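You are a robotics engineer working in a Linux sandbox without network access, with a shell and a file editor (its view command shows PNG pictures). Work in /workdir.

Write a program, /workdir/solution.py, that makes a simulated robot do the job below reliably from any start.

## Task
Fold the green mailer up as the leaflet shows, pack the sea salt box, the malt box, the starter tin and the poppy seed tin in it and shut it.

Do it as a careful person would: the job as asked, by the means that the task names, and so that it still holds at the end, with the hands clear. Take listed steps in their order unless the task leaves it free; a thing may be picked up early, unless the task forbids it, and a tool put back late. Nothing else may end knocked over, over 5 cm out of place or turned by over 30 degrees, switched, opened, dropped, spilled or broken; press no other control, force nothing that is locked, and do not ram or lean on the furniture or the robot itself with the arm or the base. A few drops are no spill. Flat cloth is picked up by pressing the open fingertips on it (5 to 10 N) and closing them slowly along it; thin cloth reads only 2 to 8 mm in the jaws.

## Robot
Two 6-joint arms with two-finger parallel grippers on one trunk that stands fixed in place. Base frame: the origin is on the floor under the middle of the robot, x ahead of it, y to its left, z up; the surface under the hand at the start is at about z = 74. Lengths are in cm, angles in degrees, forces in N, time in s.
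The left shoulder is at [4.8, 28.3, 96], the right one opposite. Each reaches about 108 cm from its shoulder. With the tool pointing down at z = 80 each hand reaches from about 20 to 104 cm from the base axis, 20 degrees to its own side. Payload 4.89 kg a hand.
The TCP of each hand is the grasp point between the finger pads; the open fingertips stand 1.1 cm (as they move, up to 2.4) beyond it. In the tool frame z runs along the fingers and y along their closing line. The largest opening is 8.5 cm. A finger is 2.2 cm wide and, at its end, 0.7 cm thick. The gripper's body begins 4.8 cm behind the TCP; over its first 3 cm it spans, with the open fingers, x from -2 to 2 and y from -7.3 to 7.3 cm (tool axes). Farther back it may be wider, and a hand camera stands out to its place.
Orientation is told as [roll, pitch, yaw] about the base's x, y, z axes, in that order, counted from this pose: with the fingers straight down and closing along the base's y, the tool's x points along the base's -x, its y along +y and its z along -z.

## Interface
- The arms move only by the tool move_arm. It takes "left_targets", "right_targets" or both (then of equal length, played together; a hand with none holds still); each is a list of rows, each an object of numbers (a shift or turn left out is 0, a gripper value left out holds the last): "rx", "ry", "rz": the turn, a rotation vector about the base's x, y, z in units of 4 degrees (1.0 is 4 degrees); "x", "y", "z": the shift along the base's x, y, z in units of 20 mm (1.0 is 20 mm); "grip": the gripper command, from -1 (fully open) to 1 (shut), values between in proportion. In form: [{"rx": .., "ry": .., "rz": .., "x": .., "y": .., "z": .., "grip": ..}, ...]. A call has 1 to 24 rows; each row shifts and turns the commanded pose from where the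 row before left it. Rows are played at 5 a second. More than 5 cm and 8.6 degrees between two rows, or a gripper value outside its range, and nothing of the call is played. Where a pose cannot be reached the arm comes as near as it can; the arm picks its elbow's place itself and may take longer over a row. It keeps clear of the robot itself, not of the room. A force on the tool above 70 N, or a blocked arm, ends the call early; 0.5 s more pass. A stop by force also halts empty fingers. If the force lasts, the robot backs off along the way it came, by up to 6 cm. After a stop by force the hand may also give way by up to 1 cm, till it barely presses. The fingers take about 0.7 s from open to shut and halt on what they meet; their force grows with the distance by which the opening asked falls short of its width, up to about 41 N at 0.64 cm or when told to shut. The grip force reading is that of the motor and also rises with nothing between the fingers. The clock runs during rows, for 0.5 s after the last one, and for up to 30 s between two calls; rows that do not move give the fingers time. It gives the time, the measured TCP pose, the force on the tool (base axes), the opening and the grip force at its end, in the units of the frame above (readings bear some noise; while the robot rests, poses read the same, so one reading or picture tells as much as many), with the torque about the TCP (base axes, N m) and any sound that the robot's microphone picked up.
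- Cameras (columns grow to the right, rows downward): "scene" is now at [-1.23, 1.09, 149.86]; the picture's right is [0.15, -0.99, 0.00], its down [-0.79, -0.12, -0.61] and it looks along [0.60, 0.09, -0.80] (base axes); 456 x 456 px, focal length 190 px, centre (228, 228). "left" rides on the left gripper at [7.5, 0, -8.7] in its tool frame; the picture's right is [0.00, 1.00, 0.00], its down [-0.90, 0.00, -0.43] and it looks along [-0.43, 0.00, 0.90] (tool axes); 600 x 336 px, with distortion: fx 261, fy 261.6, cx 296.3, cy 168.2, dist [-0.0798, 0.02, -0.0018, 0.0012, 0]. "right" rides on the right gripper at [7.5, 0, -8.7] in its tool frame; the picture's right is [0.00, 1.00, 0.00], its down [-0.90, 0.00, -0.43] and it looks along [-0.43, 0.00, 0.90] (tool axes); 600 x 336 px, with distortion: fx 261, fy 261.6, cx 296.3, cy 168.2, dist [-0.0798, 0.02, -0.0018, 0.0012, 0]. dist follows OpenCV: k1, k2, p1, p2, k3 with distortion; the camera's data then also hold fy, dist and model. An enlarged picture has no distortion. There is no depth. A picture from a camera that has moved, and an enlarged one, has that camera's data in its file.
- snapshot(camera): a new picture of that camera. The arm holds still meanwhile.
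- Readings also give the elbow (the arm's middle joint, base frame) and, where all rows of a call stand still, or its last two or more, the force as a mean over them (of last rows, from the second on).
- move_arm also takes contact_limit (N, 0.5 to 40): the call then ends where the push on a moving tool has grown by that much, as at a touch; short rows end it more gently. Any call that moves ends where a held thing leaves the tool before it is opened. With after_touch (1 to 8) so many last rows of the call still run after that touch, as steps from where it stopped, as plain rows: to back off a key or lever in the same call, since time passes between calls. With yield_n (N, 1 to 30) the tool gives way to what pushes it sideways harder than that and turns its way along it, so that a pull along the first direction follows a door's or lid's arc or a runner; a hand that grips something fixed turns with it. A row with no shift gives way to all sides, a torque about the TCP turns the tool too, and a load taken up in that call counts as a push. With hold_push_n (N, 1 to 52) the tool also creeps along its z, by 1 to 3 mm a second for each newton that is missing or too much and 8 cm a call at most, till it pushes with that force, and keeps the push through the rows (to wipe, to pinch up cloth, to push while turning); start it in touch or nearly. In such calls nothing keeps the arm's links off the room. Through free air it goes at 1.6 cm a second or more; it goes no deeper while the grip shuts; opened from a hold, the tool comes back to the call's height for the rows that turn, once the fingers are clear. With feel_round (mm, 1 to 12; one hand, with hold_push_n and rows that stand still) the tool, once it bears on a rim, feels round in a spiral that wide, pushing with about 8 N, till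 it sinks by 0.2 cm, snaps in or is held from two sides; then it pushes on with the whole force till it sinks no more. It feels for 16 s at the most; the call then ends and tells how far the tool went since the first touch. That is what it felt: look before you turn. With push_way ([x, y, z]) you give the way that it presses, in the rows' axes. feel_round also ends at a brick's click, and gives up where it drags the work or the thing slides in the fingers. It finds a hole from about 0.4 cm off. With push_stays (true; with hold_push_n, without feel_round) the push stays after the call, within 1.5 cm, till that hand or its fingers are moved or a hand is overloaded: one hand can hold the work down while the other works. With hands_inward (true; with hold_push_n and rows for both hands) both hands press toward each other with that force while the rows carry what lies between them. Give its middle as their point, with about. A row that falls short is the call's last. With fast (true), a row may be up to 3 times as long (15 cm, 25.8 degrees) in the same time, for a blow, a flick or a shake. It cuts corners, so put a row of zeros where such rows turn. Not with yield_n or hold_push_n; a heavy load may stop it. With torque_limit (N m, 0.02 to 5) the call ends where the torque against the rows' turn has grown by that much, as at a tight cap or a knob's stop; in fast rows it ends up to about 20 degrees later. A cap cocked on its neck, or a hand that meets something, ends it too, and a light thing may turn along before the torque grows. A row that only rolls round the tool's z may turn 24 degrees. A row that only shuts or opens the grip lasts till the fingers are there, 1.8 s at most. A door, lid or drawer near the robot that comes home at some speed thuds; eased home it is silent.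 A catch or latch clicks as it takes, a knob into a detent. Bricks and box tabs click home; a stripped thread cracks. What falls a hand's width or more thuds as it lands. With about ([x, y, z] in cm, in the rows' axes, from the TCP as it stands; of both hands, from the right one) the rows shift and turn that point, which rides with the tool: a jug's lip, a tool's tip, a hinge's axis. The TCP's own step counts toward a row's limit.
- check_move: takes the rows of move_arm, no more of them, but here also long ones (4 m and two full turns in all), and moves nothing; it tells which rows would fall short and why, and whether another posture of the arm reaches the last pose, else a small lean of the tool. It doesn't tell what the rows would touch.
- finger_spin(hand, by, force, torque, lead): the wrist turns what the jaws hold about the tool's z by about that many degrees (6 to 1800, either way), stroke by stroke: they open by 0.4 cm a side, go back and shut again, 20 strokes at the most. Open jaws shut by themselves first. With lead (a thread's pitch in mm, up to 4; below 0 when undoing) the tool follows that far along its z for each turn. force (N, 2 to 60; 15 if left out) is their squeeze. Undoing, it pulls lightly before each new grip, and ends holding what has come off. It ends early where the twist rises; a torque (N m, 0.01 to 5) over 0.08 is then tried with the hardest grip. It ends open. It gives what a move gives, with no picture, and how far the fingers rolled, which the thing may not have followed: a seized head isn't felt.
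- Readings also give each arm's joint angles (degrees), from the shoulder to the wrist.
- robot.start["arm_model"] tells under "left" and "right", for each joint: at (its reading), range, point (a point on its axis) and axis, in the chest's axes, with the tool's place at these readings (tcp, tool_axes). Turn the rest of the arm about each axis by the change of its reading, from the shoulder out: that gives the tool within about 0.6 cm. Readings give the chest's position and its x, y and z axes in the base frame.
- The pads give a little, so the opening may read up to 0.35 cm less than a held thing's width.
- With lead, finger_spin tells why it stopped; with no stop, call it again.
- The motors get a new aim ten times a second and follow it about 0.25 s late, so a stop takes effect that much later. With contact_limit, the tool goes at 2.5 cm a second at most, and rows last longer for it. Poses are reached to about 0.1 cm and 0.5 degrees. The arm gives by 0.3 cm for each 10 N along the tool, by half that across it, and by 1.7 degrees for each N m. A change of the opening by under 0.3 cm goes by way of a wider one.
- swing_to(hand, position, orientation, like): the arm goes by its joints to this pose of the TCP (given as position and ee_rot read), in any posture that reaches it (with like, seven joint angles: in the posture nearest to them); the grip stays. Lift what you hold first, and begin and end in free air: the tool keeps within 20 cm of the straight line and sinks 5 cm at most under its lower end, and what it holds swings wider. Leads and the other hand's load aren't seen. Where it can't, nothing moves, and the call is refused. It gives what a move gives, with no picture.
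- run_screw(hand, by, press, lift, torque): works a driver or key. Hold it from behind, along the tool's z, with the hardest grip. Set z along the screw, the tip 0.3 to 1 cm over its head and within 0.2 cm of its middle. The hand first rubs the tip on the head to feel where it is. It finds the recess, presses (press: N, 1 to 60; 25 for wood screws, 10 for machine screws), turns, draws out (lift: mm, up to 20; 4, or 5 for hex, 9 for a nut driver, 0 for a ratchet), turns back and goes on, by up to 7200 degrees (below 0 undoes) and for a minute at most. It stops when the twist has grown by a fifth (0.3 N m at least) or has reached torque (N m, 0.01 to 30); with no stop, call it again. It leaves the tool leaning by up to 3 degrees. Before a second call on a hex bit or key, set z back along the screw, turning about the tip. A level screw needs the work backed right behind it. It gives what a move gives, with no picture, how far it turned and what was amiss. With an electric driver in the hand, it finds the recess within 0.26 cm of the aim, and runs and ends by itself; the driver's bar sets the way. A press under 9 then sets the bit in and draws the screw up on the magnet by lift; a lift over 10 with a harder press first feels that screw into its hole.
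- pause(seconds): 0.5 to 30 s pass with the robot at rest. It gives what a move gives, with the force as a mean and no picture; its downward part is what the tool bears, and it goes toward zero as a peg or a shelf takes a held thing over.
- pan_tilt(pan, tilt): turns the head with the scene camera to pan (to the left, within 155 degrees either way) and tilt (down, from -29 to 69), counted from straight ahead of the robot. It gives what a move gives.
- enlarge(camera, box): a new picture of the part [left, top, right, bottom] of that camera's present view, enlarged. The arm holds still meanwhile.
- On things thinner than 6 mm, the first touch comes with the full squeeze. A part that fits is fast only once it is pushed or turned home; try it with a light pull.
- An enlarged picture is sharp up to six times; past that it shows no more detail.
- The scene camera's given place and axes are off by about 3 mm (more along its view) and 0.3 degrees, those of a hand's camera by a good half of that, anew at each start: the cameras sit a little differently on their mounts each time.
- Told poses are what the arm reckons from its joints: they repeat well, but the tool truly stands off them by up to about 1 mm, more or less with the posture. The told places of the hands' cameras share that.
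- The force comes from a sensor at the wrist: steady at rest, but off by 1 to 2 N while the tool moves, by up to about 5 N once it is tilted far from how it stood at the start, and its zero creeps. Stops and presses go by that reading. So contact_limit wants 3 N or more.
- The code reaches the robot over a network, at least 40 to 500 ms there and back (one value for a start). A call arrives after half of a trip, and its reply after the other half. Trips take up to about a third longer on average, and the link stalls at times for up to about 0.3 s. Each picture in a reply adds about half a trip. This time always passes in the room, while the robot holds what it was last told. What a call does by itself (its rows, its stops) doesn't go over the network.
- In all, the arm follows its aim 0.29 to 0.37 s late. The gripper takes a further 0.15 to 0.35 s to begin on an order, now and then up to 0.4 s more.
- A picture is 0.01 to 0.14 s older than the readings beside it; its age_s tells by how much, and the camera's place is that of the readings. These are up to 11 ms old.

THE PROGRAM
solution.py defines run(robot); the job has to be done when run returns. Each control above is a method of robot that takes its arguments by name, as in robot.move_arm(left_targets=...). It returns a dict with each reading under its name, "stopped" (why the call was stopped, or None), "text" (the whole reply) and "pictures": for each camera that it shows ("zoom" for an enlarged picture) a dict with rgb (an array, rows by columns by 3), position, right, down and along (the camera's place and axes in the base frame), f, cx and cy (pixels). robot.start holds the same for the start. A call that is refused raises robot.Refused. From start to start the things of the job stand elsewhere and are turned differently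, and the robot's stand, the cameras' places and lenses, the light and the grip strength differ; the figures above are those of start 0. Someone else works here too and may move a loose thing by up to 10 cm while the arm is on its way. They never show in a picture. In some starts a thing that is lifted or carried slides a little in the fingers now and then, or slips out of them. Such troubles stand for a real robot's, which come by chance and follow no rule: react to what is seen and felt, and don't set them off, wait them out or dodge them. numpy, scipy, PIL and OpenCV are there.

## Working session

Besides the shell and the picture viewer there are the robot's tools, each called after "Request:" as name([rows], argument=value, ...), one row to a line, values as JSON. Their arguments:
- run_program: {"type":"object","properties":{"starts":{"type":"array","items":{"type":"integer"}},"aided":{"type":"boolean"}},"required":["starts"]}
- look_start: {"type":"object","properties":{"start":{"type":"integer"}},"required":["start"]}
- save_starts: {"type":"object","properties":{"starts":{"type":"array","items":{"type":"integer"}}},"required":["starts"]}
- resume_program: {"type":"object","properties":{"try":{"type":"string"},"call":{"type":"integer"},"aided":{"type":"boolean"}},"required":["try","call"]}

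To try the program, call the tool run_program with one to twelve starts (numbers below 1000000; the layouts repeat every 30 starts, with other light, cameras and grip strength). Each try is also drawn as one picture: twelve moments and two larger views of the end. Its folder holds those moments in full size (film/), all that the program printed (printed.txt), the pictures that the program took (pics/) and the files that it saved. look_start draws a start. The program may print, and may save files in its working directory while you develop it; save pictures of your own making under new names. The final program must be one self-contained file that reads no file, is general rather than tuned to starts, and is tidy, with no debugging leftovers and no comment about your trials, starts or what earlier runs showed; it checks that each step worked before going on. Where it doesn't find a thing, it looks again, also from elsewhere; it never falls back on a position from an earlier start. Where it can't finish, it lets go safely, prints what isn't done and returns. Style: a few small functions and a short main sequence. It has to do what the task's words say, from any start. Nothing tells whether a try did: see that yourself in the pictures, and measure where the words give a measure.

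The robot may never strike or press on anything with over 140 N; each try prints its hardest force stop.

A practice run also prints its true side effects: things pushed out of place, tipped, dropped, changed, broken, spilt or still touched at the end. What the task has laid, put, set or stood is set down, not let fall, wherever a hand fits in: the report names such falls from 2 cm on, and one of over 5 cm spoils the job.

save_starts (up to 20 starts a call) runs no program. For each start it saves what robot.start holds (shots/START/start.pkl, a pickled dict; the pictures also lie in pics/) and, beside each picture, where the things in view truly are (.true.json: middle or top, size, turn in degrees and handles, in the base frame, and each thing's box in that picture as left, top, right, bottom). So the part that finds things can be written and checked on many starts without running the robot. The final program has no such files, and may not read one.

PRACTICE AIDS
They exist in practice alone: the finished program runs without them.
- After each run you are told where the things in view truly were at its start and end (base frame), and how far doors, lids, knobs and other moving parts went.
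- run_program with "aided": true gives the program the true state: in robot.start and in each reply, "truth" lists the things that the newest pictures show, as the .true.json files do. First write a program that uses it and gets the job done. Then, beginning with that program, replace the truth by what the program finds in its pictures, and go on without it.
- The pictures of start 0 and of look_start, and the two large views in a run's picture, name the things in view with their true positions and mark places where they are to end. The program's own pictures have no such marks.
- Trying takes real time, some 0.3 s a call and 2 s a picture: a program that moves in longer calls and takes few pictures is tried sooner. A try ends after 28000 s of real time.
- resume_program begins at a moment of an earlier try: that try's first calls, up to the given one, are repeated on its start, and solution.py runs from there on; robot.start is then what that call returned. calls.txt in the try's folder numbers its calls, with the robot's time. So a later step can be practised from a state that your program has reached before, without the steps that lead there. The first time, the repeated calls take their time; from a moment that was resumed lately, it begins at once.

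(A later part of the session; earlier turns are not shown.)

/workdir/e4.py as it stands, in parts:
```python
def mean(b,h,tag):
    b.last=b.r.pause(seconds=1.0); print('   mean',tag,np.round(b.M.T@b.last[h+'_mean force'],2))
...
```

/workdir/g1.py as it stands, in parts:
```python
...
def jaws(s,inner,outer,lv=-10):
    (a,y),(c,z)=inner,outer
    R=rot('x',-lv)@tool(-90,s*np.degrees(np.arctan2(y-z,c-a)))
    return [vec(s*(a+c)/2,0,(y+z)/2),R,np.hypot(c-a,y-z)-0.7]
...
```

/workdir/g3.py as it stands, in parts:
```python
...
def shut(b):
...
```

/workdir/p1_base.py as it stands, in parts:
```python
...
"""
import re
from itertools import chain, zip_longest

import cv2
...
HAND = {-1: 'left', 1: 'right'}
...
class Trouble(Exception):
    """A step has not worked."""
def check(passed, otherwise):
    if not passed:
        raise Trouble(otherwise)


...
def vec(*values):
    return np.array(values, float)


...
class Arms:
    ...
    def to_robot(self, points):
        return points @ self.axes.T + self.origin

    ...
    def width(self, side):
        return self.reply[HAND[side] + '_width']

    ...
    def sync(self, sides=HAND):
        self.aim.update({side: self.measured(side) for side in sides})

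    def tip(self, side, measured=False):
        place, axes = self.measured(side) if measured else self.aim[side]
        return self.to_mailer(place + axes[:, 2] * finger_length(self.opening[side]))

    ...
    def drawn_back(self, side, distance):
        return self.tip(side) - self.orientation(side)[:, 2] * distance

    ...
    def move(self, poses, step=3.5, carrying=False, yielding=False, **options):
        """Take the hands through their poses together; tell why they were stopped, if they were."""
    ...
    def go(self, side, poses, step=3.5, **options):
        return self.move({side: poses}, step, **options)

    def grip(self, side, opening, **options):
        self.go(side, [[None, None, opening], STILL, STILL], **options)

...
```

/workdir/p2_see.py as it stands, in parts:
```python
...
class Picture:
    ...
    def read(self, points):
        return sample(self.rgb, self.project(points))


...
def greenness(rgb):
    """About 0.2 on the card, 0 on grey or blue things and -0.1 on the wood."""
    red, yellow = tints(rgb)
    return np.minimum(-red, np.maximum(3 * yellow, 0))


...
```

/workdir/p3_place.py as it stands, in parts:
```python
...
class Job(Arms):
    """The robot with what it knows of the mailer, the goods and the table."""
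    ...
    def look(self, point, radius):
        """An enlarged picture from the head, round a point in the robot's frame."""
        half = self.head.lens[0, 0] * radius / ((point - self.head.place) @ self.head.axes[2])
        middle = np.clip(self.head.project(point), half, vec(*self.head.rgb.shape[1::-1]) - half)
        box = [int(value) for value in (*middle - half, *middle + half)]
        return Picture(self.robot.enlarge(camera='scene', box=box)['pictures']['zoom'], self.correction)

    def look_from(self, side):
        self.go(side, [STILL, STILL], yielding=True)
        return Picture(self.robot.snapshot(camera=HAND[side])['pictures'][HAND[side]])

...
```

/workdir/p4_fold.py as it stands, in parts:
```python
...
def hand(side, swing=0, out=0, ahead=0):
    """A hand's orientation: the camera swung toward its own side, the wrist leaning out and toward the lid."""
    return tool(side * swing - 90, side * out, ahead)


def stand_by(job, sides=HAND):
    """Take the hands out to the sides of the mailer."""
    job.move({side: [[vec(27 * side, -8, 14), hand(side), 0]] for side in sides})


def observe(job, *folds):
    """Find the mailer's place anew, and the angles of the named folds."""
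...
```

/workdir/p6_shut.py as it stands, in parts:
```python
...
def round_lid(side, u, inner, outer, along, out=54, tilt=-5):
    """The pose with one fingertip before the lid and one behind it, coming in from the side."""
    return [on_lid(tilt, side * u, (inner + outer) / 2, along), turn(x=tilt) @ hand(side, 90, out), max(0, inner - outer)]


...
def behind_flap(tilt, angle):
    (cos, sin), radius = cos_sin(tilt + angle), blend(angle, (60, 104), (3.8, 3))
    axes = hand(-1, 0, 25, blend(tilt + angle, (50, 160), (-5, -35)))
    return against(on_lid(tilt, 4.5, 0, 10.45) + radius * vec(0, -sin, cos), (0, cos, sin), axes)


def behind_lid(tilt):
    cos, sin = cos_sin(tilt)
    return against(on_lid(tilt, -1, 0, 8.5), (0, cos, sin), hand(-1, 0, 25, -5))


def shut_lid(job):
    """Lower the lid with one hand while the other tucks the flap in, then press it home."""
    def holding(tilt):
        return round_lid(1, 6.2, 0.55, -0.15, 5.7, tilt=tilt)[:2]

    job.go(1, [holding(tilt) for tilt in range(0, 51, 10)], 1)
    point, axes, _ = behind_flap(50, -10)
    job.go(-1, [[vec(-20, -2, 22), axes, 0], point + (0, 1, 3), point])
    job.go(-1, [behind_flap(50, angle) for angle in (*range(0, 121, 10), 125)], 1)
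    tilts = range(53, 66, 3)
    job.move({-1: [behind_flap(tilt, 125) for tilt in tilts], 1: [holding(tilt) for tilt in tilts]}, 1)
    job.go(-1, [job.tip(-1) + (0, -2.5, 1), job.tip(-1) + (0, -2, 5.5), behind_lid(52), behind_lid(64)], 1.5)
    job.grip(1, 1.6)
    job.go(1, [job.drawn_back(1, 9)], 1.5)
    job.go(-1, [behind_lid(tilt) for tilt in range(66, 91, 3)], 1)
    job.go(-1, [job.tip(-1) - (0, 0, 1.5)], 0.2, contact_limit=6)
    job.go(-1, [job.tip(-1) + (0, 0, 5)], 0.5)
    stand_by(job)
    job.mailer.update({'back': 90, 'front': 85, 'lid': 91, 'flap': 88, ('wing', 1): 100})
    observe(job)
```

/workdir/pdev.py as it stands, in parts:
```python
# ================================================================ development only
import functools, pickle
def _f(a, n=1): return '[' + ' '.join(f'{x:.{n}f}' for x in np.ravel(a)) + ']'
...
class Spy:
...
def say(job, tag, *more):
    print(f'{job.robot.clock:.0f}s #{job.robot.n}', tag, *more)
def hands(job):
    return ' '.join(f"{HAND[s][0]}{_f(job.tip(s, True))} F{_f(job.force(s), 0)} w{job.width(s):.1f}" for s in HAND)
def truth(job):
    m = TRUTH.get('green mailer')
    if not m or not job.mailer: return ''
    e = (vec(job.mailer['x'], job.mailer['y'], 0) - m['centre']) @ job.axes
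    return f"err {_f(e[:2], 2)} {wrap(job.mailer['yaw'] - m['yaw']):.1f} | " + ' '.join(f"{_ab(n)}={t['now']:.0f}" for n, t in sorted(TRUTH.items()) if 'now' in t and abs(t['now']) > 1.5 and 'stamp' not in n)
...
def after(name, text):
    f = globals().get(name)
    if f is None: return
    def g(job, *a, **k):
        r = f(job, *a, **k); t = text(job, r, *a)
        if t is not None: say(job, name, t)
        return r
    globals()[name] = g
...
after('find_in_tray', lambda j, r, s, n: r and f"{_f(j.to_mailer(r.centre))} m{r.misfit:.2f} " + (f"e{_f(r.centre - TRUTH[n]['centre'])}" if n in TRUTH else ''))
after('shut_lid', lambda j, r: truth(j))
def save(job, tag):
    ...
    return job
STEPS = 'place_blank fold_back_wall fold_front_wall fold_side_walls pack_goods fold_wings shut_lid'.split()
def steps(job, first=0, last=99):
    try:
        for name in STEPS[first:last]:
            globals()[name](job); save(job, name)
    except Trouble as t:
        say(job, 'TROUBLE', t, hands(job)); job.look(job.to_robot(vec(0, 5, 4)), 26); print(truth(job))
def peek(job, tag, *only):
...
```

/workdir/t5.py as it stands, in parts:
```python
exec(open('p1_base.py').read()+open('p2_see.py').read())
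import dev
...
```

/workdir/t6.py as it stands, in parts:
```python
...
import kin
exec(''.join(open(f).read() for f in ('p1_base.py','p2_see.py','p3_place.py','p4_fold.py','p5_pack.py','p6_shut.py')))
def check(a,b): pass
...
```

View /workdir/runs/065_start0/film.png

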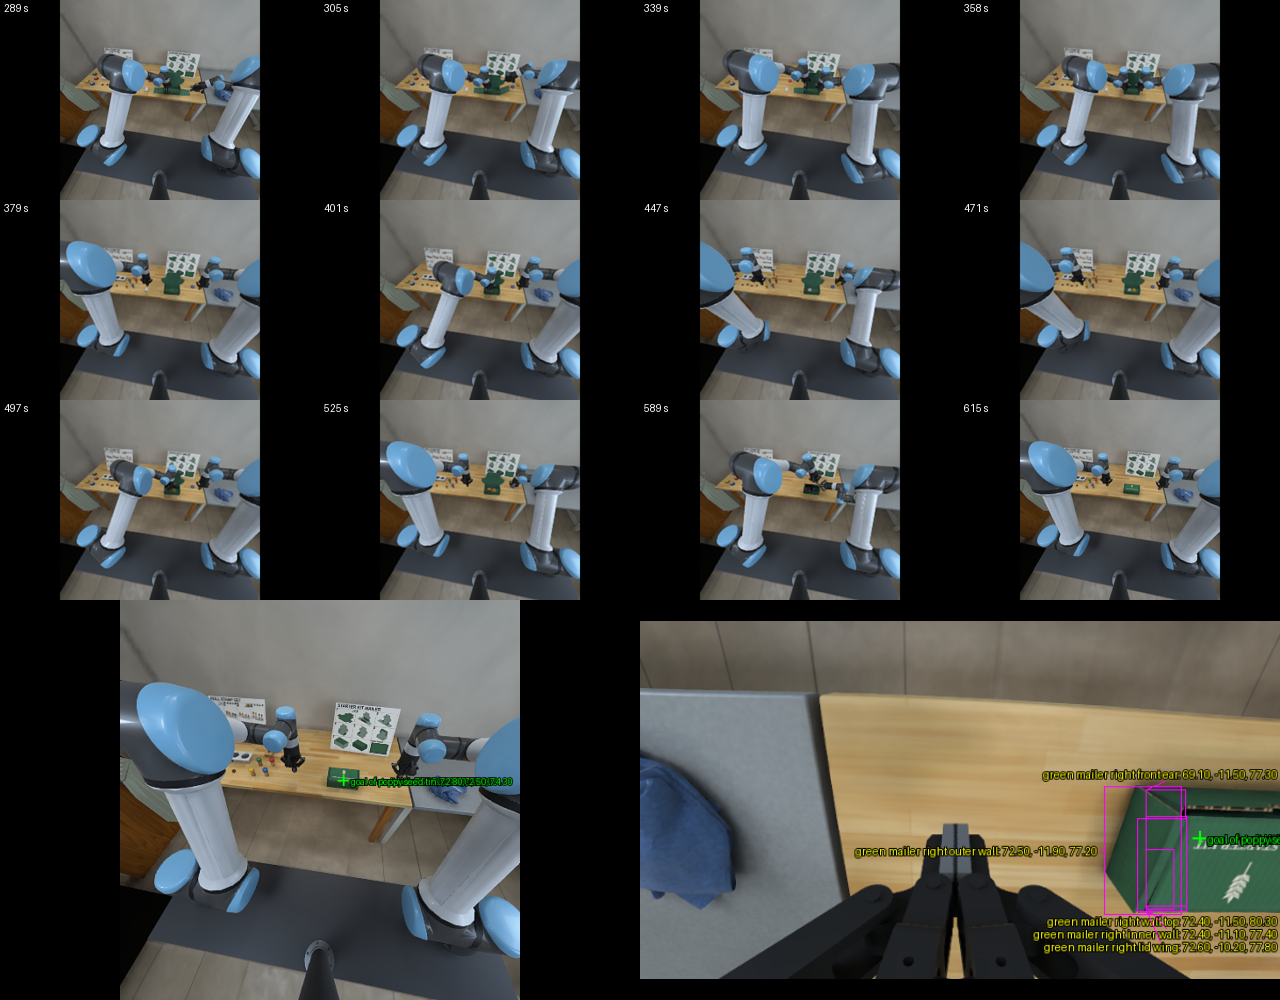

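```bash
cd /workdir && python3 - <<'EOF'
s=open('p6_shut.py').read()
a=s.index("def shut_lid")
s=s[:a]+'''def tuck_flap(job):
    """Lower the lid with one hand while the other steers the flap in behind the front wall."""
    def holding(tilt):
        return round_lid(1, 6.2, 0.55, -0.15, 5.7, tilt=tilt)[:2]

    job.go(1, [holding(tilt) for tilt in range(0, 51, 10)], 1)
    point, axes, _ = behind_flap(50, -10)
    job.go(-1, [[vec(-20, -2, 22), axes, 0], point + (0, 1, 3), point])
    job.go(-1, [behind_flap(50, angle) for angle in (*range(0, 121, 10), 125)], 1)
    tilts = range(53, 66, 3)
    job.move({-1: [behind_flap(tilt, 125) for tilt in tilts], 1: [holding(tilt) for tilt in tilts]}, 1)
    job.go(-1, [job.tip(-1) + (0, -2.5, 1), job.tip(-1) + (0, -2, 5.5), behind_lid(52), behind_lid(64)], 1.5)
    job.grip(1, 1.6)
    job.go(1, [job.drawn_back(1, 9)], 1.5)


def lid_gap(job):
    """How far the lid's front stands above the walls, seen from the side between the open jaws."""
    job.go(1, [[vec(24, -1, 12), hand(1, 90, 45), 8.5], vec(22, -1, 5)])
    picture = job.look_from(1)
    job.go(1, [vec(24, -1, 12)])
    v, z = np.meshgrid(np.arange(-4.5, -2.5, 0.1), np.arange(4, 16, 0.1))
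    green = (greenness(picture.read(job.to_robot(np.stack([0 * v + 8.2, v, z], -1)))) > 0.07).mean(1) > 0.5
    check(green[:15].any(), 'the shut mailer is not seen')
    return z[green].max() - 6.6


def shut_lid(job):
    tuck_flap(job)
    for force in (6, 9, 12):
        job.go(-1, [behind_lid(tilt) for tilt in range(66, 91, 3)], 1)
        job.go(-1, [job.tip(-1) - (0, 0, 1.5)], 0.2, contact_limit=force)
        job.go(-1, [job.tip(-1) + (0, 0, 5)], 0.5)
        stand_by(job)
        job.mailer.update({'back': 90, 'front': 85, 'lid': 91, 'flap': 88, ('wing', 1): 100})
        observe(job)
        if lid_gap(job) < 0.6:
            return stand_by(job)
        job.go(-1, [vec(-18, 0, 20), behind_lid(30)])
    raise Trouble('the lid does not stay shut')
'''
open('p6_shut.py','w').write(s)
open('p7_main.py','w').write('''

# ---------------------------------------------------------------- the job

def withdraw(job):
    """Set down whatever is carried, let go and take the hands away."""
    for side in HAND:
        with suppress(Trouble, job.robot.Refused):
            job.sync()
            if job.opening[side] == 0 and job.width(side) > 1.5:
                job.go(side, [job.tip(side) * (1, 1, 0)], 0.4, carrying=True, contact_limit=4)
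            job.grip(side, min(job.width(side) + 1.5, 8.5), yielding=True)
            job.go(side, [job.drawn_back(side, 9), np.maximum(job.drawn_back(side, 9), (-99, -99, 22))], 2)


STEPS = {
    'place the flat mailer': place_blank,
    'raise the back wall': fold_back_wall,
    'raise the front wall': fold_front_wall,
    'fold the ears in and lock the side walls': fold_side_walls,
    'pack the goods': pack_goods,
    'fold the wings in': fold_wings,
    'shut the lid': shut_lid,
}


def run(robot):
    job = Job(robot)
    for done, step in enumerate(STEPS.values()):
        try:
            step(job)
        except (Trouble, robot.Refused) as trouble:
            withdraw(job)
            print(f'Not done: {", ".join(list(STEPS)[done:])} ({trouble}).')
            return
    print('The mailer is folded, packed and shut.')
''')
s=open('p1_base.py').read()
s=s.replace("import re\nfrom itertools","import re\nfrom contextlib import suppress\nfrom itertools")
open('p1_base.py','w').write(s)
s=open('pdev.py').read()
s=s.replace("after('shut_lid', lambda j, r: truth(j))","after('lid_gap', lambda j, r: f'{r:.2f} ' + truth(j))")
s=s.replace("STEPS = 'place_blank fold_back_wall fold_front_wall fold_side_walls pack_goods fold_wings shut_lid'.split()","NAMES = [f.__name__ for f in STEPS.values()]")
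s=s.replace("for name in STEPS[first:last]:","for name in NAMES[first:last]:")
s=s.replace("""    except Trouble as t:
        say(job, 'TROUBLE', t, hands(job)); job.look(job.to_robot(vec(0, 5, 4)), 26); print(truth(job))""","""        print('=' * 1500, '\\nALL DONE', truth(job))
    except (Trouble, job.robot.Refused) as t:
        say(job, 'TROUBLE', t, hands(job)); job.look(job.to_robot(vec(0, 5, 4)), 26); print(truth(job)); withdraw(job)""")
s=s.replace("print('=' * 1500, '\\nALL DONE', truth(job))","print('ALL DONE', truth(job))")
# the log goes to a file; only its last line is printed
s=s.replace("import functools, pickle","""import functools, pickle, builtins
def print(*a, **k):
    with open('log.txt', 'a') as f: builtins.print(*a, **k, file=f)
    if 'TROUBLE' in str(a) or 'ALL DONE' in str(a): builtins.print(*a)""")
open('pdev.py','w').write(s)
EOF
cat > mk.sh <<'EOF'
#!/bin/sh
cat p1_base.py p2_see.py p3_place.py p4_fold.py p5_pack.py p6_shut.py p7_main.py "$@" > solution.py
EOF
cat > main.py <<'EOF'
def run(robot): steps(Job(Spy(robot)))
EOF
./mk.sh pdev.py main.py; python3 -c "import solution"
```

```text
(no output)
```

Request:
run_program(starts=[1,2,3,4,5,6], aided=true)

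```text
start 1: the program ran to its end; ended at 373 s after 189 calls; force stops 0; side effects: none; picture: runs/066_start1/film.png
truly, at the start (base frame, cm): green mailer middle [76.0, 1.8, 74.1], turned -56.0 degrees; sea salt box middle [84.5, 37.1, 74.9], turned 141.0 degrees; green mailer inside top [76.4, 2.0, 74.3], turned -56.0 degrees; malt box middle [97.6, -17.8, 74.9], turned 30.0 degrees; starter tin middle [74.8, 37.0, 74.9], turned 115.0 degrees; poppy seed tin middle [76.0, -28.5, 74.9], turned 123.0 degrees; green mailer front wall middle [69.0, -3.0, 74.1], turned to 0.0 degrees (shut 90.0, open 0.0); green mailer right front ear middle [75.5, -12.3, 74.1], turned to -0.0 degrees (shut 90.0, open 0.0); green mailer left inner wall middle [65.3, 17.6, 74.1], turned to 0.0 degrees (shut 90.0, open 0.0); green mailer left wall top middle [67.2, 14.8, 74.1], turned to 0.0 degrees (shut 90.0, open 0.0); green mailer left front ear middle [62.8, 6.5, 74.1], turned to -0.0 degrees (shut 90.0, open 0.0); blue handle middle [70.9, 46.0, 77.0], turned 0.0 degrees; green mailer left outer wall middle [69.1, 12.0, 74.1], turned to -0.0 degrees (shut 90.0, open 0.0); green mailer right outer wall middle [83.0, -8.5, 74.1], turned to -0.0 degrees (shut 90.0, open 0.0); green mailer right wall top middle [84.8, -11.3, 74.1], turned to 0.0 degrees (shut 90.0, open 0.0); green mailer left back ear middle [76.6, 15.8, 74.1], turned to 0.0 degrees (shut 90.0, open 0.0)
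truly, at the end (base frame, cm): green mailer middle [71.8, 3.1, 74.1], turned -94.0 degrees; sea salt box middle [72.6, 5.9, 75.2], turned 176.0 degrees; green mailer inside top [72.2, 3.1, 74.3], turned -94.0 degrees; malt box middle [97.6, -17.8, 74.9], turned 30.0 degrees; starter tin middle [74.8, 37.0, 74.9], turned 115.0 degrees; poppy seed tin middle [76.0, -28.5, 74.9], turned 123.0 degrees; green mailer right lid wing middle [77.2, -7.7, 85.5], turned to 1.1 degrees (shut 90.0, open 0.0); green mailer left lid wing middle [78.5, 13.1, 85.5], turned to 0.0 degrees (shut 90.0, open 0.0); blue handle middle [70.9, 46.0, 77.0], turned 0.0 degrees; green mailer left wall top middle [72.4, 12.1, 80.3], turned to 81.9 degrees (shut 90.0, open 0.0); green mailer tuck flap middle [78.3, 2.7, 93.4], turned to 1.1 degrees (shut 90.0, open 0.0); green mailer left front ear middle [69.1, 12.3, 77.2], turned to 89.4 degrees (shut 90.0, open 0.0); green mailer left outer wall middle [72.4, 12.4, 77.2], turned to 89.6 degrees (shut 90.0, open 0.0); green mailer left inner wall middle [72.3, 11.7, 77.3], turned to 97.4 degrees (shut 90.0, open 0.0); green mailer lid middle [77.9, 2.7, 85.5], turned to 0.6 degrees (shut 90.0, open 0.0); red handle middle [80.9, 45.0, 77.0], turned 0.0 degrees
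truly, parts that move: green mailer front wall turns from 90 (shut) to 0 (open) degrees: 0 at the start, -2.9 to 89.8 on the way, 85.9 at the end; green mailer right front ear turns from 90 (shut) to 0 (open) degrees: -0 at the start, -0 to 93.7 on the way, 89.4 at the end; green mailer left inner wall turns from 90 (shut) to 0 (open) degrees: 0 at the start, 0 to 110.1 on the way, 97.4 at the end; green mailer left wall top turns from 90 (shut) to 0 (open) degrees: 0 at the start, 0 to 98.4 on the way, 81.9 at the end; green mailer left front ear turns from 90 (shut) to 0 (open) degrees: -0 at the start, -0 to 95.2 on the way, 89.4 at the end; green mailer left outer wall turns from 90 (shut) to 0 (open) degrees: -0 at the start, -0 to 90 on the way, 89.6 at the end; green mailer right outer wall turns from 90 (shut) to 0 (open) degrees: -0 at the start, -0 to 90.3 on the way, 89.6 at the end; green mailer right wall top turns from 90 (shut) to 0 (open) degrees: 0 at the start, -0.5 to 98.9 on the way, 81.4 at the end
365s #184 TROUBLE the malt box lies where it cannot be gripped l[-27.0 -8.1 14.0] F[0 0 -1] w0.0 r[20.6 24.7 9.1] F[1 -1 1] w6.0

start 2: the program ran to its end; ended at 381 s after 198 calls; force stops 0; side effects: none; picture: runs/066_start2/film.png
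truly, at the start (base frame, cm): green mailer middle [72.8, 5.4, 74.1], turned -79.0 degrees; sea salt box middle [73.7, 37.6, 74.9], turned 98.0 degrees; green mailer inside top [73.2, 5.5, 74.3], turned -79.0 degrees; malt box middle [90.5, -14.4, 74.9], turned -1.0 degrees; starter tin middle [101.1, 27.1, 74.9], turned -136.0 degrees; poppy seed tin middle [94.5, -24.4, 74.9], turned 23.0 degrees; green mailer left inner wall middle [69.1, 24.2, 74.1], turned to 0.0 degrees (shut 90.0, open 0.0); green mailer left wall top middle [69.7, 20.9, 74.1], turned to 0.0 degrees (shut 90.0, open 0.0); green mailer left outer wall middle [70.4, 17.6, 74.1], turned to -0.0 degrees (shut 90.0, open 0.0); green mailer left back ear middle [78.7, 18.2, 74.1], turned to 0.0 degrees (shut 90.0, open 0.0); green mailer left front ear middle [62.4, 14.9, 74.1], turned to -0.0 degrees (shut 90.0, open 0.0); green mailer left lid wing middle [87.2, 18.9, 74.1], turned to 0.0 degrees (shut 90.0, open 0.0); blue handle middle [70.9, 56.0, 77.0], turned 0.0 degrees; red handle middle [80.9, 55.0, 77.0], turned 0.0 degrees; green mailer back wall middle [81.1, 7.1, 74.1], turned to -0.0 degrees (shut 90.0, open 0.0); green mailer front wall middle [64.6, 3.8, 74.1], turned to 0.0 degrees (shut 90.0, open 0.0)
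truly, at the end (base frame, cm): green mailer middle [74.8, 0.5, 74.1], turned -95.0 degrees; sea salt box middle [73.7, 37.6, 74.9], turned 98.0 degrees; green mailer inside top [75.2, 0.4, 74.3], turned -95.0 degrees; malt box middle [86.0, -24.2, 74.9], turned -1.0 degrees; starter tin middle [101.1, 27.1, 74.9], turned -136.0 degrees; poppy seed tin middle [94.5, -24.4, 74.9], turned 23.0 degrees; green mailer tuck flap middle [81.8, -0.1, 93.3], turned to 1.1 degrees (shut 90.0, open 0.0); green mailer right lid wing middle [80.0, -10.4, 85.5], turned to 7.6 degrees (shut 90.0, open 0.0); green mailer lid middle [81.2, -0.1, 85.5], turned to 0.7 degrees (shut 90.0, open 0.0); green mailer right inner wall middle [73.9, -10.3, 81.0], turned to 66.2 degrees (shut 90.0, open 0.0); green mailer right wall top middle [73.6, -12.9, 79.1], turned to 34.3 degrees (shut 90.0, open 0.0); green mailer left lid wing middle [82.1, 10.3, 85.5], turned to 0.0 degrees (shut 90.0, open 0.0); green mailer right front ear middle [68.5, -8.4, 77.9], turned to 79.9 degrees (shut 90.0, open 0.0); green mailer left front ear middle [70.2, 10.4, 77.9], turned to 78.0 degrees (shut 90.0, open 0.0); green mailer right back ear middle [77.3, -9.1, 77.3], turned to 81.6 degrees (shut 90.0, open 0.0); green mailer right outer wall middle [73.8, -10.8, 76.5], turned to 48.9 degrees (shut 90.0, open 0.0)
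truly, parts that move: green mailer left inner wall turns from 90 (shut) to 0 (open) degrees: 0 at the start, 0 to 0 on the way, -0 at the end; green mailer left wall top turns from 90 (shut) to 0 (open) degrees: 0 at the start, 0 to 0 on the way, -0 at the end; green mailer left outer wall turns from 90 (shut) to 0 (open) degrees: -0 at the start, -0 to 6.9 on the way, 0.2 at the end; green mailer left back ear turns from 90 (shut) to 0 (open) degrees: 0 at the start, -66.7 to 129.6 on the way, 75.3 at the end; green mailer left front ear turns from 90 (shut) to 0 (open) degrees: -0 at the start, -0 to 89.7 on the way, 78 at the end; green mailer left lid wing turns from 90 (shut) to 0 (open) degrees: 0 at the start, 0 to 0 on the way, 0 at the end; green mailer back wall turns from 90 (shut) to 0 (open) degrees: -0 at the start, -0.3 to 160.2 on the way, 84.6 at the end; green mailer front wall turns from 90 (shut) to 0 (open) degrees: 0 at the start, -3 to 90.5 on the way, 49.9 at the end
372s #193 TROUBLE the tabs of the right wall did not lock l[-4.7 -5.4 3.6] F[-0 0 1] w0.3 r[9.0 1.9 8.9] F[0 0 1] w0.0

start 3: the program ran to its end; ended at 304 s after 149 calls; force stops 0; side effects: none; picture: runs/066_start3/film.png
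truly, at the start (base frame, cm): green mailer middle [84.8, 6.6, 74.1], turned 107.0 degrees; sea salt box middle [81.3, 36.2, 74.9], turned -132.0 degrees; green mailer inside top [84.4, 6.4, 74.3], turned 107.0 degrees; malt box middle [81.0, -30.3, 74.9], turned -109.0 degrees; starter tin middle [99.5, 38.4, 74.9], turned 44.0 degrees; poppy seed tin middle [80.5, -20.4, 74.9], turned -87.0 degrees; green mailer tuck flap middle [61.2, -0.6, 74.1], turned to -0.0 degrees (shut 90.0, open 0.0); green mailer right lid wing middle [65.7, 11.7, 74.1], turned to 0.0 degrees (shut 90.0, open 0.0); green mailer right inner wall middle [79.3, 24.8, 74.1], turned to 0.0 degrees (shut 90.0, open 0.0); green mailer right back ear middle [73.6, 15.0, 74.1], turned to 0.0 degrees (shut 90.0, open 0.0); green mailer left lid wing middle [71.8, -8.3, 74.1], turned to 0.0 degrees (shut 90.0, open 0.0); green mailer right wall top middle [80.2, 21.7, 74.1], turned to 0.0 degrees (shut 90.0, open 0.0); blue handle middle [75.9, 51.0, 77.0], turned 0.0 degrees; green mailer lid middle [68.8, 1.7, 74.1], turned to -0.0 degrees (shut 90.0, open 0.0); green mailer right outer wall middle [81.2, 18.4, 74.1], turned to -0.0 degrees (shut 90.0, open 0.0); green mailer left back ear middle [80.2, -6.7, 74.1], turned to 0.0 degrees (shut 90.0, open 0.0)
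truly, at the end (base frame, cm): green mailer middle [71.1, -0.4, 74.2], turned -97.0 degrees; sea salt box middle [81.3, 36.2, 74.9], turned -132.0 degrees; green mailer inside top [71.5, -0.5, 74.3], turned -97.0 degrees; malt box middle [81.0, -30.3, 74.9], turned -109.0 degrees; starter tin middle [99.5, 38.4, 74.9], turned 44.0 degrees; poppy seed tin middle [70.7, -30.0, 74.9], turned -86.0 degrees; green mailer left lid wing middle [89.0, 7.8, 74.2], turned to 0.0 degrees (shut 90.0, open 0.0); green mailer front wall middle [62.7, 0.6, 74.2], turned to 0.4 degrees (shut 90.0, open 0.0); green mailer left back ear middle [80.7, 9.8, 74.2], turned to 0.1 degrees (shut 90.0, open 0.0); green mailer tuck flap middle [95.5, -3.5, 74.2], turned to 0.2 degrees (shut 90.0, open 0.0); green mailer right front ear middle [61.4, -10.7, 74.2], turned to 0.1 degrees (shut 90.0, open 0.0); green mailer lid middle [87.7, -2.5, 74.2], turned to 0.4 degrees (shut 90.0, open 0.0); green mailer left front ear middle [64.3, 11.9, 74.2], turned to 0.1 degrees (shut 90.0, open 0.0); green mailer right outer wall middle [69.5, -12.7, 74.2], turned to 0.2 degrees (shut 90.0, open 0.0); leaflet middle [121.6, 13.4, 87.3], turned -93.0 degrees; green mailer back wall middle [79.5, -1.5, 74.1], turned to 0.0 degrees (shut 90.0, open 0.0)
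truly, parts that move: green mailer tuck flap turns from 90 (shut) to 0 (open) degrees: -0 at the start, -0 to 0.2 on the way, 0.2 at the end; green mailer right lid wing turns from 90 (shut) to 0 (open) degrees: 0 at the start, 0 to 0 on the way, 0 at the end; green mailer right inner wall turns from 90 (shut) to 0 (open) degrees: 0 at the start, 0 to 0 on the way, 0 at the end; green mailer right back ear turns from 90 (shut) to 0 (open) degrees: 0 at the start, 0 to 0 on the way, 0 at the end; green mailer left lid wing turns from 90 (shut) to 0 (open) degrees: 0 at the start, 0 to 0 on the way, 0 at the end; green mailer right wall top turns from 90 (shut) to 0 (open) degrees: 0 at the start, 0 to 0.1 on the way, 0.1 at the end; green mailer lid turns from 90 (shut) to 0 (open) degrees: -0 at the start, -0.1 to 9.5 on the way, 0.4 at the end; green mailer right outer wall turns from 90 (shut) to 0 (open) degrees: -0 at the start, -0.2 to 0.3 on the way, 0.2 at the end
294s #144 TROUBLE a hand did not get to its place l[-6.3 23.6 3.3] F[-3 1 0] w0.0 r[1.1 -0.5 0.9] F[-1 -0 14] w8.2

start 4: the program ran to its end; ended at 373 s after 181 calls; force stops 0; side effects: none; picture: runs/066_start4/film.png
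truly, at the start (base frame, cm): green mailer middle [75.7, 7.0, 74.1], turned -95.0 degrees; sea salt box middle [95.3, 34.7, 74.9], turned -99.0 degrees; green mailer inside top [76.1, 7.0, 74.3], turned -95.0 degrees; malt box middle [67.9, -25.3, 74.9], turned -175.0 degrees; starter tin middle [71.2, 38.0, 74.9], turned 126.0 degrees; poppy seed tin middle [83.9, -13.9, 74.9], turned -163.0 degrees; blue handle middle [70.9, 56.0, 77.0], turned 0.0 degrees; green mailer left front ear middle [68.5, 19.1, 74.1], turned to -0.0 degrees (shut 90.0, open 0.0); green mailer left inner wall middle [77.4, 26.1, 74.1], turned to 0.0 degrees (shut 90.0, open 0.0); green mailer left wall top middle [77.1, 22.8, 74.1], turned to 0.0 degrees (shut 90.0, open 0.0); red handle middle [80.9, 55.0, 77.0], turned 0.0 degrees; green mailer left outer wall middle [76.8, 19.4, 74.1], turned to -0.0 degrees (shut 90.0, open 0.0); yellow handle middle [69.9, 64.5, 77.0], turned 0.0 degrees; green mailer right front ear middle [66.4, -3.5, 74.1], turned to -0.0 degrees (shut 90.0, open 0.0); green mailer right inner wall middle [74.0, -12.0, 74.1], turned to 0.0 degrees (shut 90.0, open 0.0); green mailer right wall top middle [74.3, -8.7, 74.1], turned to 0.0 degrees (shut 90.0, open 0.0)
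truly, at the end (base frame, cm): green mailer middle [72.0, 3.6, 74.1], turned -94.0 degrees; sea salt box middle [95.3, 34.7, 74.9], turned -99.0 degrees; green mailer inside top [72.4, 3.6, 74.3], turned -94.0 degrees; malt box middle [67.9, -25.3, 74.9], turned -175.0 degrees; starter tin middle [71.2, 38.0, 74.9], turned 126.0 degrees; poppy seed tin middle [83.8, -20.5, 74.9], turned -169.0 degrees; green mailer tuck flap middle [76.6, 3.3, 93.4], turned to 0.8 degrees (shut 90.0, open 0.0); green mailer left lid wing middle [77.8, 13.7, 85.5], turned to 1.1 degrees (shut 90.0, open 0.0); green mailer right lid wing middle [76.3, -7.1, 85.5], turned to 1.1 degrees (shut 90.0, open 0.0); green mailer lid middle [77.0, 3.3, 85.5], turned to 1.4 degrees (shut 90.0, open 0.0); green mailer left inner wall middle [72.8, 13.9, 80.3], turned to 64.0 degrees (shut 90.0, open 0.0); green mailer right wall top middle [71.4, -5.4, 80.3], turned to 80.1 degrees (shut 90.0, open 0.0); green mailer right front ear middle [68.0, -5.1, 77.3], turned to 89.5 degrees (shut 90.0, open 0.0); green mailer right inner wall middle [71.4, -5.0, 77.4], turned to 99.1 degrees (shut 90.0, open 0.0); green mailer right outer wall middle [71.4, -5.7, 77.2], turned to 89.6 degrees (shut 90.0, open 0.0); green mailer left front ear middle [69.3, 13.2, 77.3], turned to 80.2 degrees (shut 90.0, open 0.0)
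truly, parts that move: green mailer left front ear turns from 90 (shut) to 0 (open) degrees: -0 at the start, -0 to 96.1 on the way, 80.2 at the end; green mailer left inner wall turns from 90 (shut) to 0 (open) degrees: 0 at the start, 0 to 110.7 on the way, 64 at the end; green mailer left wall top turns from 90 (shut) to 0 (open) degrees: 0 at the start, 0 to 92.1 on the way, 50.5 at the end; green mailer left outer wall turns from 90 (shut) to 0 (open) degrees: -0 at the start, -0.1 to 90.2 on the way, 49 at the end; green mailer right front ear turns from 90 (shut) to 0 (open) degrees: -0 at the start, -0 to 90 on the way, 89.5 at the end; green mailer right inner wall turns from 90 (shut) to 0 (open) degrees: 0 at the start, 0 to 102.8 on the way, 99.1 at the end; green mailer right wall top turns from 90 (shut) to 0 (open) degrees: 0 at the start, -0.6 to 91.6 on the way, 80.1 at the end; green mailer left back ear turns from 90 (shut) to 0 (open) degrees: 0 at the start, -68.5 to 133.3 on the way, 87.4 at the end
364s #176 TROUBLE the tabs of the left wall did not lock l[-8.9 2.0 9.0] F[-2 -0 -1] w0.0 r[9.1 0.2 3.4] F[1 -0 0] w1.0

start 5: the program ran to its end; ended at 555 s after 278 calls; force stops 0; side effects: none; picture: runs/066_start5/film.png
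truly, at the start (base frame, cm): green mailer middle [75.9, 2.0, 74.1], turned -75.0 degrees; sea salt box middle [83.9, 36.1, 74.9], turned -171.0 degrees; green mailer inside top [76.3, 2.1, 74.3], turned -75.0 degrees; malt box middle [95.8, -15.6, 74.9], turned 5.0 degrees; starter tin middle [86.7, 26.1, 74.9], turned -40.0 degrees; poppy seed tin middle [68.4, -27.1, 74.9], turned 114.0 degrees; blue handle middle [70.9, 46.0, 77.0], turned 0.0 degrees; red handle middle [80.9, 45.0, 77.0], turned 0.0 degrees; green mailer right front ear middle [70.8, -11.1, 74.1], turned to -0.0 degrees (shut 90.0, open 0.0); yellow handle middle [69.9, 54.5, 77.0], turned 0.0 degrees; green mailer left inner wall middle [71.0, 20.5, 74.1], turned to 0.0 degrees (shut 90.0, open 0.0); green handle middle [79.9, 53.5, 77.0], turned 0.0 degrees; green mailer front wall middle [67.8, -0.1, 74.1], turned to 0.0 degrees (shut 90.0, open 0.0); carrying post middle [91.4, 51.0, 80.8], turned -90.0 degrees; green mailer left wall top middle [71.8, 17.3, 74.1], turned to 0.0 degrees (shut 90.0, open 0.0); green mailer left outer wall middle [72.7, 14.0, 74.1], turned to -0.0 degrees (shut 90.0, open 0.0)
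truly, at the end (base frame, cm): green mailer middle [73.4, 1.6, 74.1], turned -96.0 degrees; sea salt box middle [73.5, 4.3, 75.2], turned 173.0 degrees; green mailer inside top [73.8, 1.5, 74.3], turned -96.0 degrees; malt box middle [73.2, -1.5, 75.2], turned -6.0 degrees; starter tin middle [73.5, 5.0, 77.1], turned -47.0 degrees; blue handle middle [70.9, 46.0, 77.0], turned 0.0 degrees; green mailer left wall top middle [74.3, 10.5, 80.2], turned to 93.9 degrees (shut 90.0, open 0.0); green mailer right wall top middle [72.4, -7.4, 80.3], turned to 81.4 degrees (shut 90.0, open 0.0); green mailer left front ear middle [71.1, 10.9, 77.3], turned to 89.4 degrees (shut 90.0, open 0.0); green mailer right front ear middle [69.1, -7.1, 77.3], turned to 89.4 degrees (shut 90.0, open 0.0); green mailer left outer wall middle [74.4, 10.9, 77.2], turned to 89.6 degrees (shut 90.0, open 0.0); green mailer right outer wall middle [72.4, -7.7, 77.2], turned to 89.6 degrees (shut 90.0, open 0.0); green mailer left inner wall middle [74.3, 10.1, 77.2], turned to 85.4 degrees (shut 90.0, open 0.0); green mailer left lid wing middle [74.3, 9.7, 77.8], turned to 89.0 degrees (shut 90.0, open 0.0); green mailer right inner wall middle [72.5, -7.0, 77.4], turned to 97.8 degrees (shut 90.0, open 0.0); red handle middle [80.9, 45.0, 77.0], turned 0.0 degrees
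truly, parts that move: green mailer right front ear turns from 90 (shut) to 0 (open) degrees: -0 at the start, -0 to 91.7 on the way, 89.4 at the end; green mailer left inner wall turns from 90 (shut) to 0 (open) degrees: 0 at the start, 0 to 111.1 on the way, 85.4 at the end; green mailer front wall turns from 90 (shut) to 0 (open) degrees: 0 at the start, -3 to 89.5 on the way, 84.7 at the end; green mailer left wall top turns from 90 (shut) to 0 (open) degrees: 0 at the start, 0 to 96.6 on the way, 93.9 at the end; green mailer left outer wall turns from 90 (shut) to 0 (open) degrees: -0 at the start, -0 to 90.3 on the way, 89.6 at the end; green mailer left front ear turns from 90 (shut) to 0 (open) degrees: -0 at the start, -0 to 96.4 on the way, 89.4 at the end; green mailer left back ear turns from 90 (shut) to 0 (open) degrees: 0 at the start, -50.3 to 133.5 on the way, 89.4 at the end; green mailer back wall turns from 90 (shut) to 0 (open) degrees: -0 at the start, -0.4 to 155.2 on the way, 91.3 at the end
ALL DONE err [0.17 0.01] -0.2 | BW=91 FW=85 LBE=89 LFE=89 LIW=85 LLW=89 LOW=90 LWT=94 LID=91 RBE=90 RFE=89 RIW=98 RLW=103 ROW=90 RWT=81 TF=88

start 6: the program ran to its end; ended at 409 s after 177 calls; force stops 0; side effects: none; picture: runs/066_start6/film.png
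truly, at the start (base frame, cm): green mailer middle [76.6, -12.7, 74.1], turned -56.0 degrees; sea salt box middle [72.1, 14.5, 74.9], turned 76.0 degrees; green mailer inside top [76.9, -12.5, 74.3], turned -56.0 degrees; malt box middle [100.1, -34.4, 74.9], turned 43.0 degrees; starter tin middle [85.0, 14.9, 74.9], turned 38.0 degrees; poppy seed tin middle [76.3, -41.1, 74.9], turned 7.0 degrees; green mailer left inner wall middle [66.0, 3.2, 74.1], turned to 0.0 degrees (shut 90.0, open 0.0); green mailer left wall top middle [67.8, 0.4, 74.1], turned to 0.0 degrees (shut 90.0, open 0.0); green mailer left outer wall middle [69.7, -2.4, 74.1], turned to -0.0 degrees (shut 90.0, open 0.0); green mailer left front ear middle [63.3, -7.8, 74.1], turned to -0.0 degrees (shut 90.0, open 0.0); green mailer left back ear middle [77.2, 1.4, 74.1], turned to 0.0 degrees (shut 90.0, open 0.0); blue handle middle [70.9, 36.0, 77.0], turned 0.0 degrees; green mailer left lid wing middle [84.7, 5.3, 74.1], turned to 0.0 degrees (shut 90.0, open 0.0); red handle middle [80.9, 35.0, 77.0], turned 0.0 degrees; green mailer front wall middle [69.6, -17.4, 74.1], turned to 0.0 degrees (shut 90.0, open 0.0); yellow handle middle [69.9, 44.5, 77.0], turned 0.0 degrees
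truly, at the end (base frame, cm): green mailer middle [74.3, -8.5, 74.1], turned -94.0 degrees; sea salt box middle [71.9, 23.5, 74.9], turned 0.0 degrees; green mailer inside top [74.7, -8.5, 74.3], turned -94.0 degrees; malt box middle [100.1, -34.4, 74.9], turned 43.0 degrees; starter tin middle [85.0, 14.9, 74.9], turned 38.0 degrees; poppy seed tin middle [76.3, -41.1, 74.9], turned 7.0 degrees; green mailer tuck flap middle [80.7, -9.0, 93.4], turned to 1.0 degrees (shut 90.0, open 0.0); green mailer right lid wing middle [79.6, -19.4, 85.5], turned to 1.4 degrees (shut 90.0, open 0.0); green mailer right inner wall middle [73.5, -19.0, 81.1], turned to 43.2 degrees (shut 90.0, open 0.0); green mailer lid middle [80.4, -8.9, 85.5], turned to 0.8 degrees (shut 90.0, open 0.0); green mailer right wall top middle [73.3, -21.6, 79.2], turned to 54.6 degrees (shut 90.0, open 0.0); green mailer left lid wing middle [81.1, 1.5, 85.5], turned to 0.0 degrees (shut 90.0, open 0.0); green mailer right front ear middle [68.1, -17.5, 77.9], turned to 78.7 degrees (shut 90.0, open 0.0); green mailer left front ear middle [69.5, 1.3, 77.9], turned to 78.3 degrees (shut 90.0, open 0.0); green mailer right back ear middle [76.9, -18.0, 77.2], turned to 83.1 degrees (shut 90.0, open 0.0); green mailer right outer wall middle [73.5, -19.8, 76.5], turned to 50.0 degrees (shut 90.0, open 0.0)
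truly, parts that move: green mailer left inner wall turns from 90 (shut) to 0 (open) degrees: 0 at the start, 0 to 0.6 on the way, 0.5 at the end; green mailer left wall top turns from 90 (shut) to 0 (open) degrees: 0 at the start, -0.6 to 0 on the way, -0.3 at the end; green mailer left outer wall turns from 90 (shut) to 0 (open) degrees: -0 at the start, -0 to 6.8 on the way, 0.2 at the end; green mailer left front ear turns from 90 (shut) to 0 (open) degrees: -0 at the start, -0 to 90 on the way, 78.3 at the end; green mailer left back ear turns from 90 (shut) to 0 (open) degrees: 0 at the start, -73.1 to 131.6 on the way, 76.4 at the end; green mailer left lid wing turns from 90 (shut) to 0 (open) degrees: 0 at the start, 0 to 0 on the way, 0 at the end; green mailer front wall turns from 90 (shut) to 0 (open) degrees: 0 at the start, -2.7 to 90.4 on the way, 49.5 at the end; green mailer right front ear turns from 90 (shut) to 0 (open) degrees: -0 at the start, -0 to 91.9 on the way, 78.7 at the end
399s #172 TROUBLE the tabs of the right wall did not lock l[-5.0 -5.4 3.6] F[1 0 1] w0.3 r[9.0 2.1 8.9] F[0 -0 0] w0.0
```

```bash
cd /workdir && for s in 2 4 6; do echo "--- $s"; grep -v SAVED runs/066_start$s/log.txt | cut -c1-170 | sed -n '/place_blank/,$p'; done
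```

```text
--- 2
119s #81 place_blank [67.2 1.5 -89.0] err [-0.22 -0.01] 0.0 | 
   stop: stopped in row 2 (right hand): the held thing left the tool; the commanded pose is now the measured one
149s #94 observe [67.1 1.3 -90.4] e[-0.2 0.1]-0 back=42/46
   stop: stopped in row 2 (right hand): the held thing left the tool; the commanded pose is now the measured one
191s #112 observe [67.0 1.3 -90.2] e[-0.2 0.0]-0 back=95/93
218s #124 observe [72.1 0.9 -90.0] e[-0.1 -0.0]0 front=91/90
218s #125 observe [72.1 0.9 -90.0] e[-0.1 -0.0]-0
230s #130 observe [72.1 0.8 -90.1] e[-0.0 -0.0]-0 back=81/80 LBE=75/76
241s #135 observe [72.1 0.9 -90.1] e[-0.1 -0.0]-0 back=84/83 LFE=100/78
256s #142 observe [72.2 1.1 -90.4] e[-0.4 -0.0]-0
269s #147 observe [72.3 1.1 -90.3] e[-0.4 -0.0]-0 back=82/81 RBE=77/78
279s #152 observe [72.3 1.1 -90.4] e[-0.4 -0.0]-0 back=83/82 RFE=100/80
   stop: stopped in row 24 (right hand): the held thing left the tool; the commanded pose is now the measured one
   stop: stopped in row 1 (right hand): the held thing left the tool; the commanded pose is now the measured one
318s #169 press_wall_top True clicks 0
332s #175 press_wall_top True clicks 0
345s #181 press_wall_top True clicks 0
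359s #187 press_wall_top True clicks 0
372s #193 press_wall_top True clicks 0
372s #193 TROUBLE the tabs of the right wall did not lock l[-4.7 -5.4 3.6] F[-0 0 1] w0.3 r[9.0 1.9 8.9] F[0 0 1] w0.0
err [-0.32 -0.22] -0.4 | BW=87 FW=88 LBE=75 LFE=78 RBE=83 RFE=84 RIW=66 RLW=8 ROW=50 RWT=34
--- 4
73s #46 place_blank [66.9 4.6 -90.6] err [0.12 -0.06] -0.6 | 
   stop: stopped in row 2 (right hand): the held thing left the tool; the commanded pose is now the measured one
104s #59 observe [66.9 4.3 -93.2] e[0.1 0.0]-0 back=43/46
   stop: stopped in row 2 (right hand): the held thing left the tool; the commanded pose is now the measured one
144s #77 observe [66.8 4.2 -92.9] e[0.2 -0.0]0 back=94/93
172s #89 observe [71.7 3.8 -93.0] e[0.2 -0.0]0 front=90/90
172s #90 observe [71.7 3.8 -93.0] e[0.2 0.0]0
184s #95 observe [71.8 3.7 -93.1] e[0.2 0.1]-0 back=80/80 LBE=76/76
194s #100 observe [71.8 3.7 -92.9] e[0.3 0.1]0 back=81/81 LFE=104/80
208s #107 observe [71.8 3.8 -93.5] e[0.1 0.0]-0
221s #112 observe [71.9 3.9 -93.4] e[0.0 0.1]-0 back=81/80 RBE=75/76
232s #117 observe [71.8 3.9 -93.4] e[0.0 0.0]-0 back=83/82 RFE=96/79
   stop: stopped in row 6 (right hand): the held thing left the tool; the commanded pose is now the measured one
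270s #134 press_wall_top True clicks 2
280s #140 observe [71.9 3.7 -93.9] e[0.2 -0.0]-1
   stop: stopped in row 24 (left hand): the held thing left the tool; the commanded pose is now the measured one
310s #152 press_wall_top True clicks 0
324s #158 press_wall_top True clicks 0
337s #164 press_wall_top True clicks 0
351s #170 press_wall_top True clicks 0
364s #176 press_wall_top True clicks 0
364s #176 TROUBLE the tabs of the left wall did not lock l[-8.9 2.0 9.0] F[-2 -0 -1] w0.0 r[9.1 0.2 3.4] F[1 -0 0] w1.0
err [-0.10 -0.25] 0.1 | BW=91 FW=83 LBE=87 LFE=80 LIW=64 LOW=49 LWT=50 RBE=90 RFE=90 RIW=100 ROW=90 RWT=81
--- 6
117s #60 place_blank [66.8 -8.5 -89.9] err [-0.03 -0.12] 0.1 | 
   stop: stopped in row 2 (left hand): the held thing left the tool; the commanded pose is now the measured one
152s #73 observe [66.8 -8.2 -88.0] e[-0.1 -0.0]-0 back=46/46
   stop: stopped in row 2 (left hand): the held thing left the tool; the commanded pose is now the measured one
196s #91 observe [66.6 -8.2 -88.4] e[-0.1 -0.1]-0 back=96/95
228s #103 observe [71.6 -8.3 -88.5] e[-0.1 -0.1]-0 front=92/90
228s #104 observe [71.7 -8.3 -88.5] e[-0.1 -0.0]-1
241s #109 observe [71.7 -8.4 -88.5] e[-0.0 0.0]-1 back=82/82 LBE=77/77
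253s #114 observe [71.7 -8.4 -88.5] e[-0.0 0.0]-0 back=82/82 LFE=96/79
269s #121 observe [71.8 -8.3 -88.5] e[-0.1 -0.0]-0
283s #126 observe [71.8 -8.3 -88.3] e[-0.1 0.0]-0 back=81/81 RBE=76/76
295s #131 observe [71.8 -8.3 -88.4] e[-0.1 -0.0]-0 back=83/83 RFE=104/79
   stop: stopped in row 24 (right hand): the held thing left the tool; the commanded pose is now the measured one
   stop: stopped in row 1 (right hand): the held thing left the tool; the commanded pose is now the measured one
338s #148 press_wall_top True clicks 0
352s #154 press_wall_top True clicks 0
367s #160 press_wall_top True clicks 0
382s #166 press_wall_top True clicks 0
399s #172 press_wall_top True clicks 0
399s #172 TROUBLE the tabs of the right wall did not lock l[-5.0 -5.4 3.6] F[1 0 1] w0.3 r[9.0 2.1 8.9] F[0 -0 0] w0.0
err [-0.09 -0.20] -0.4 | BW=89 FW=87 LBE=76 LFE=78 RBE=84 RFE=84 RIW=43 ROW=49 RWT=55
```

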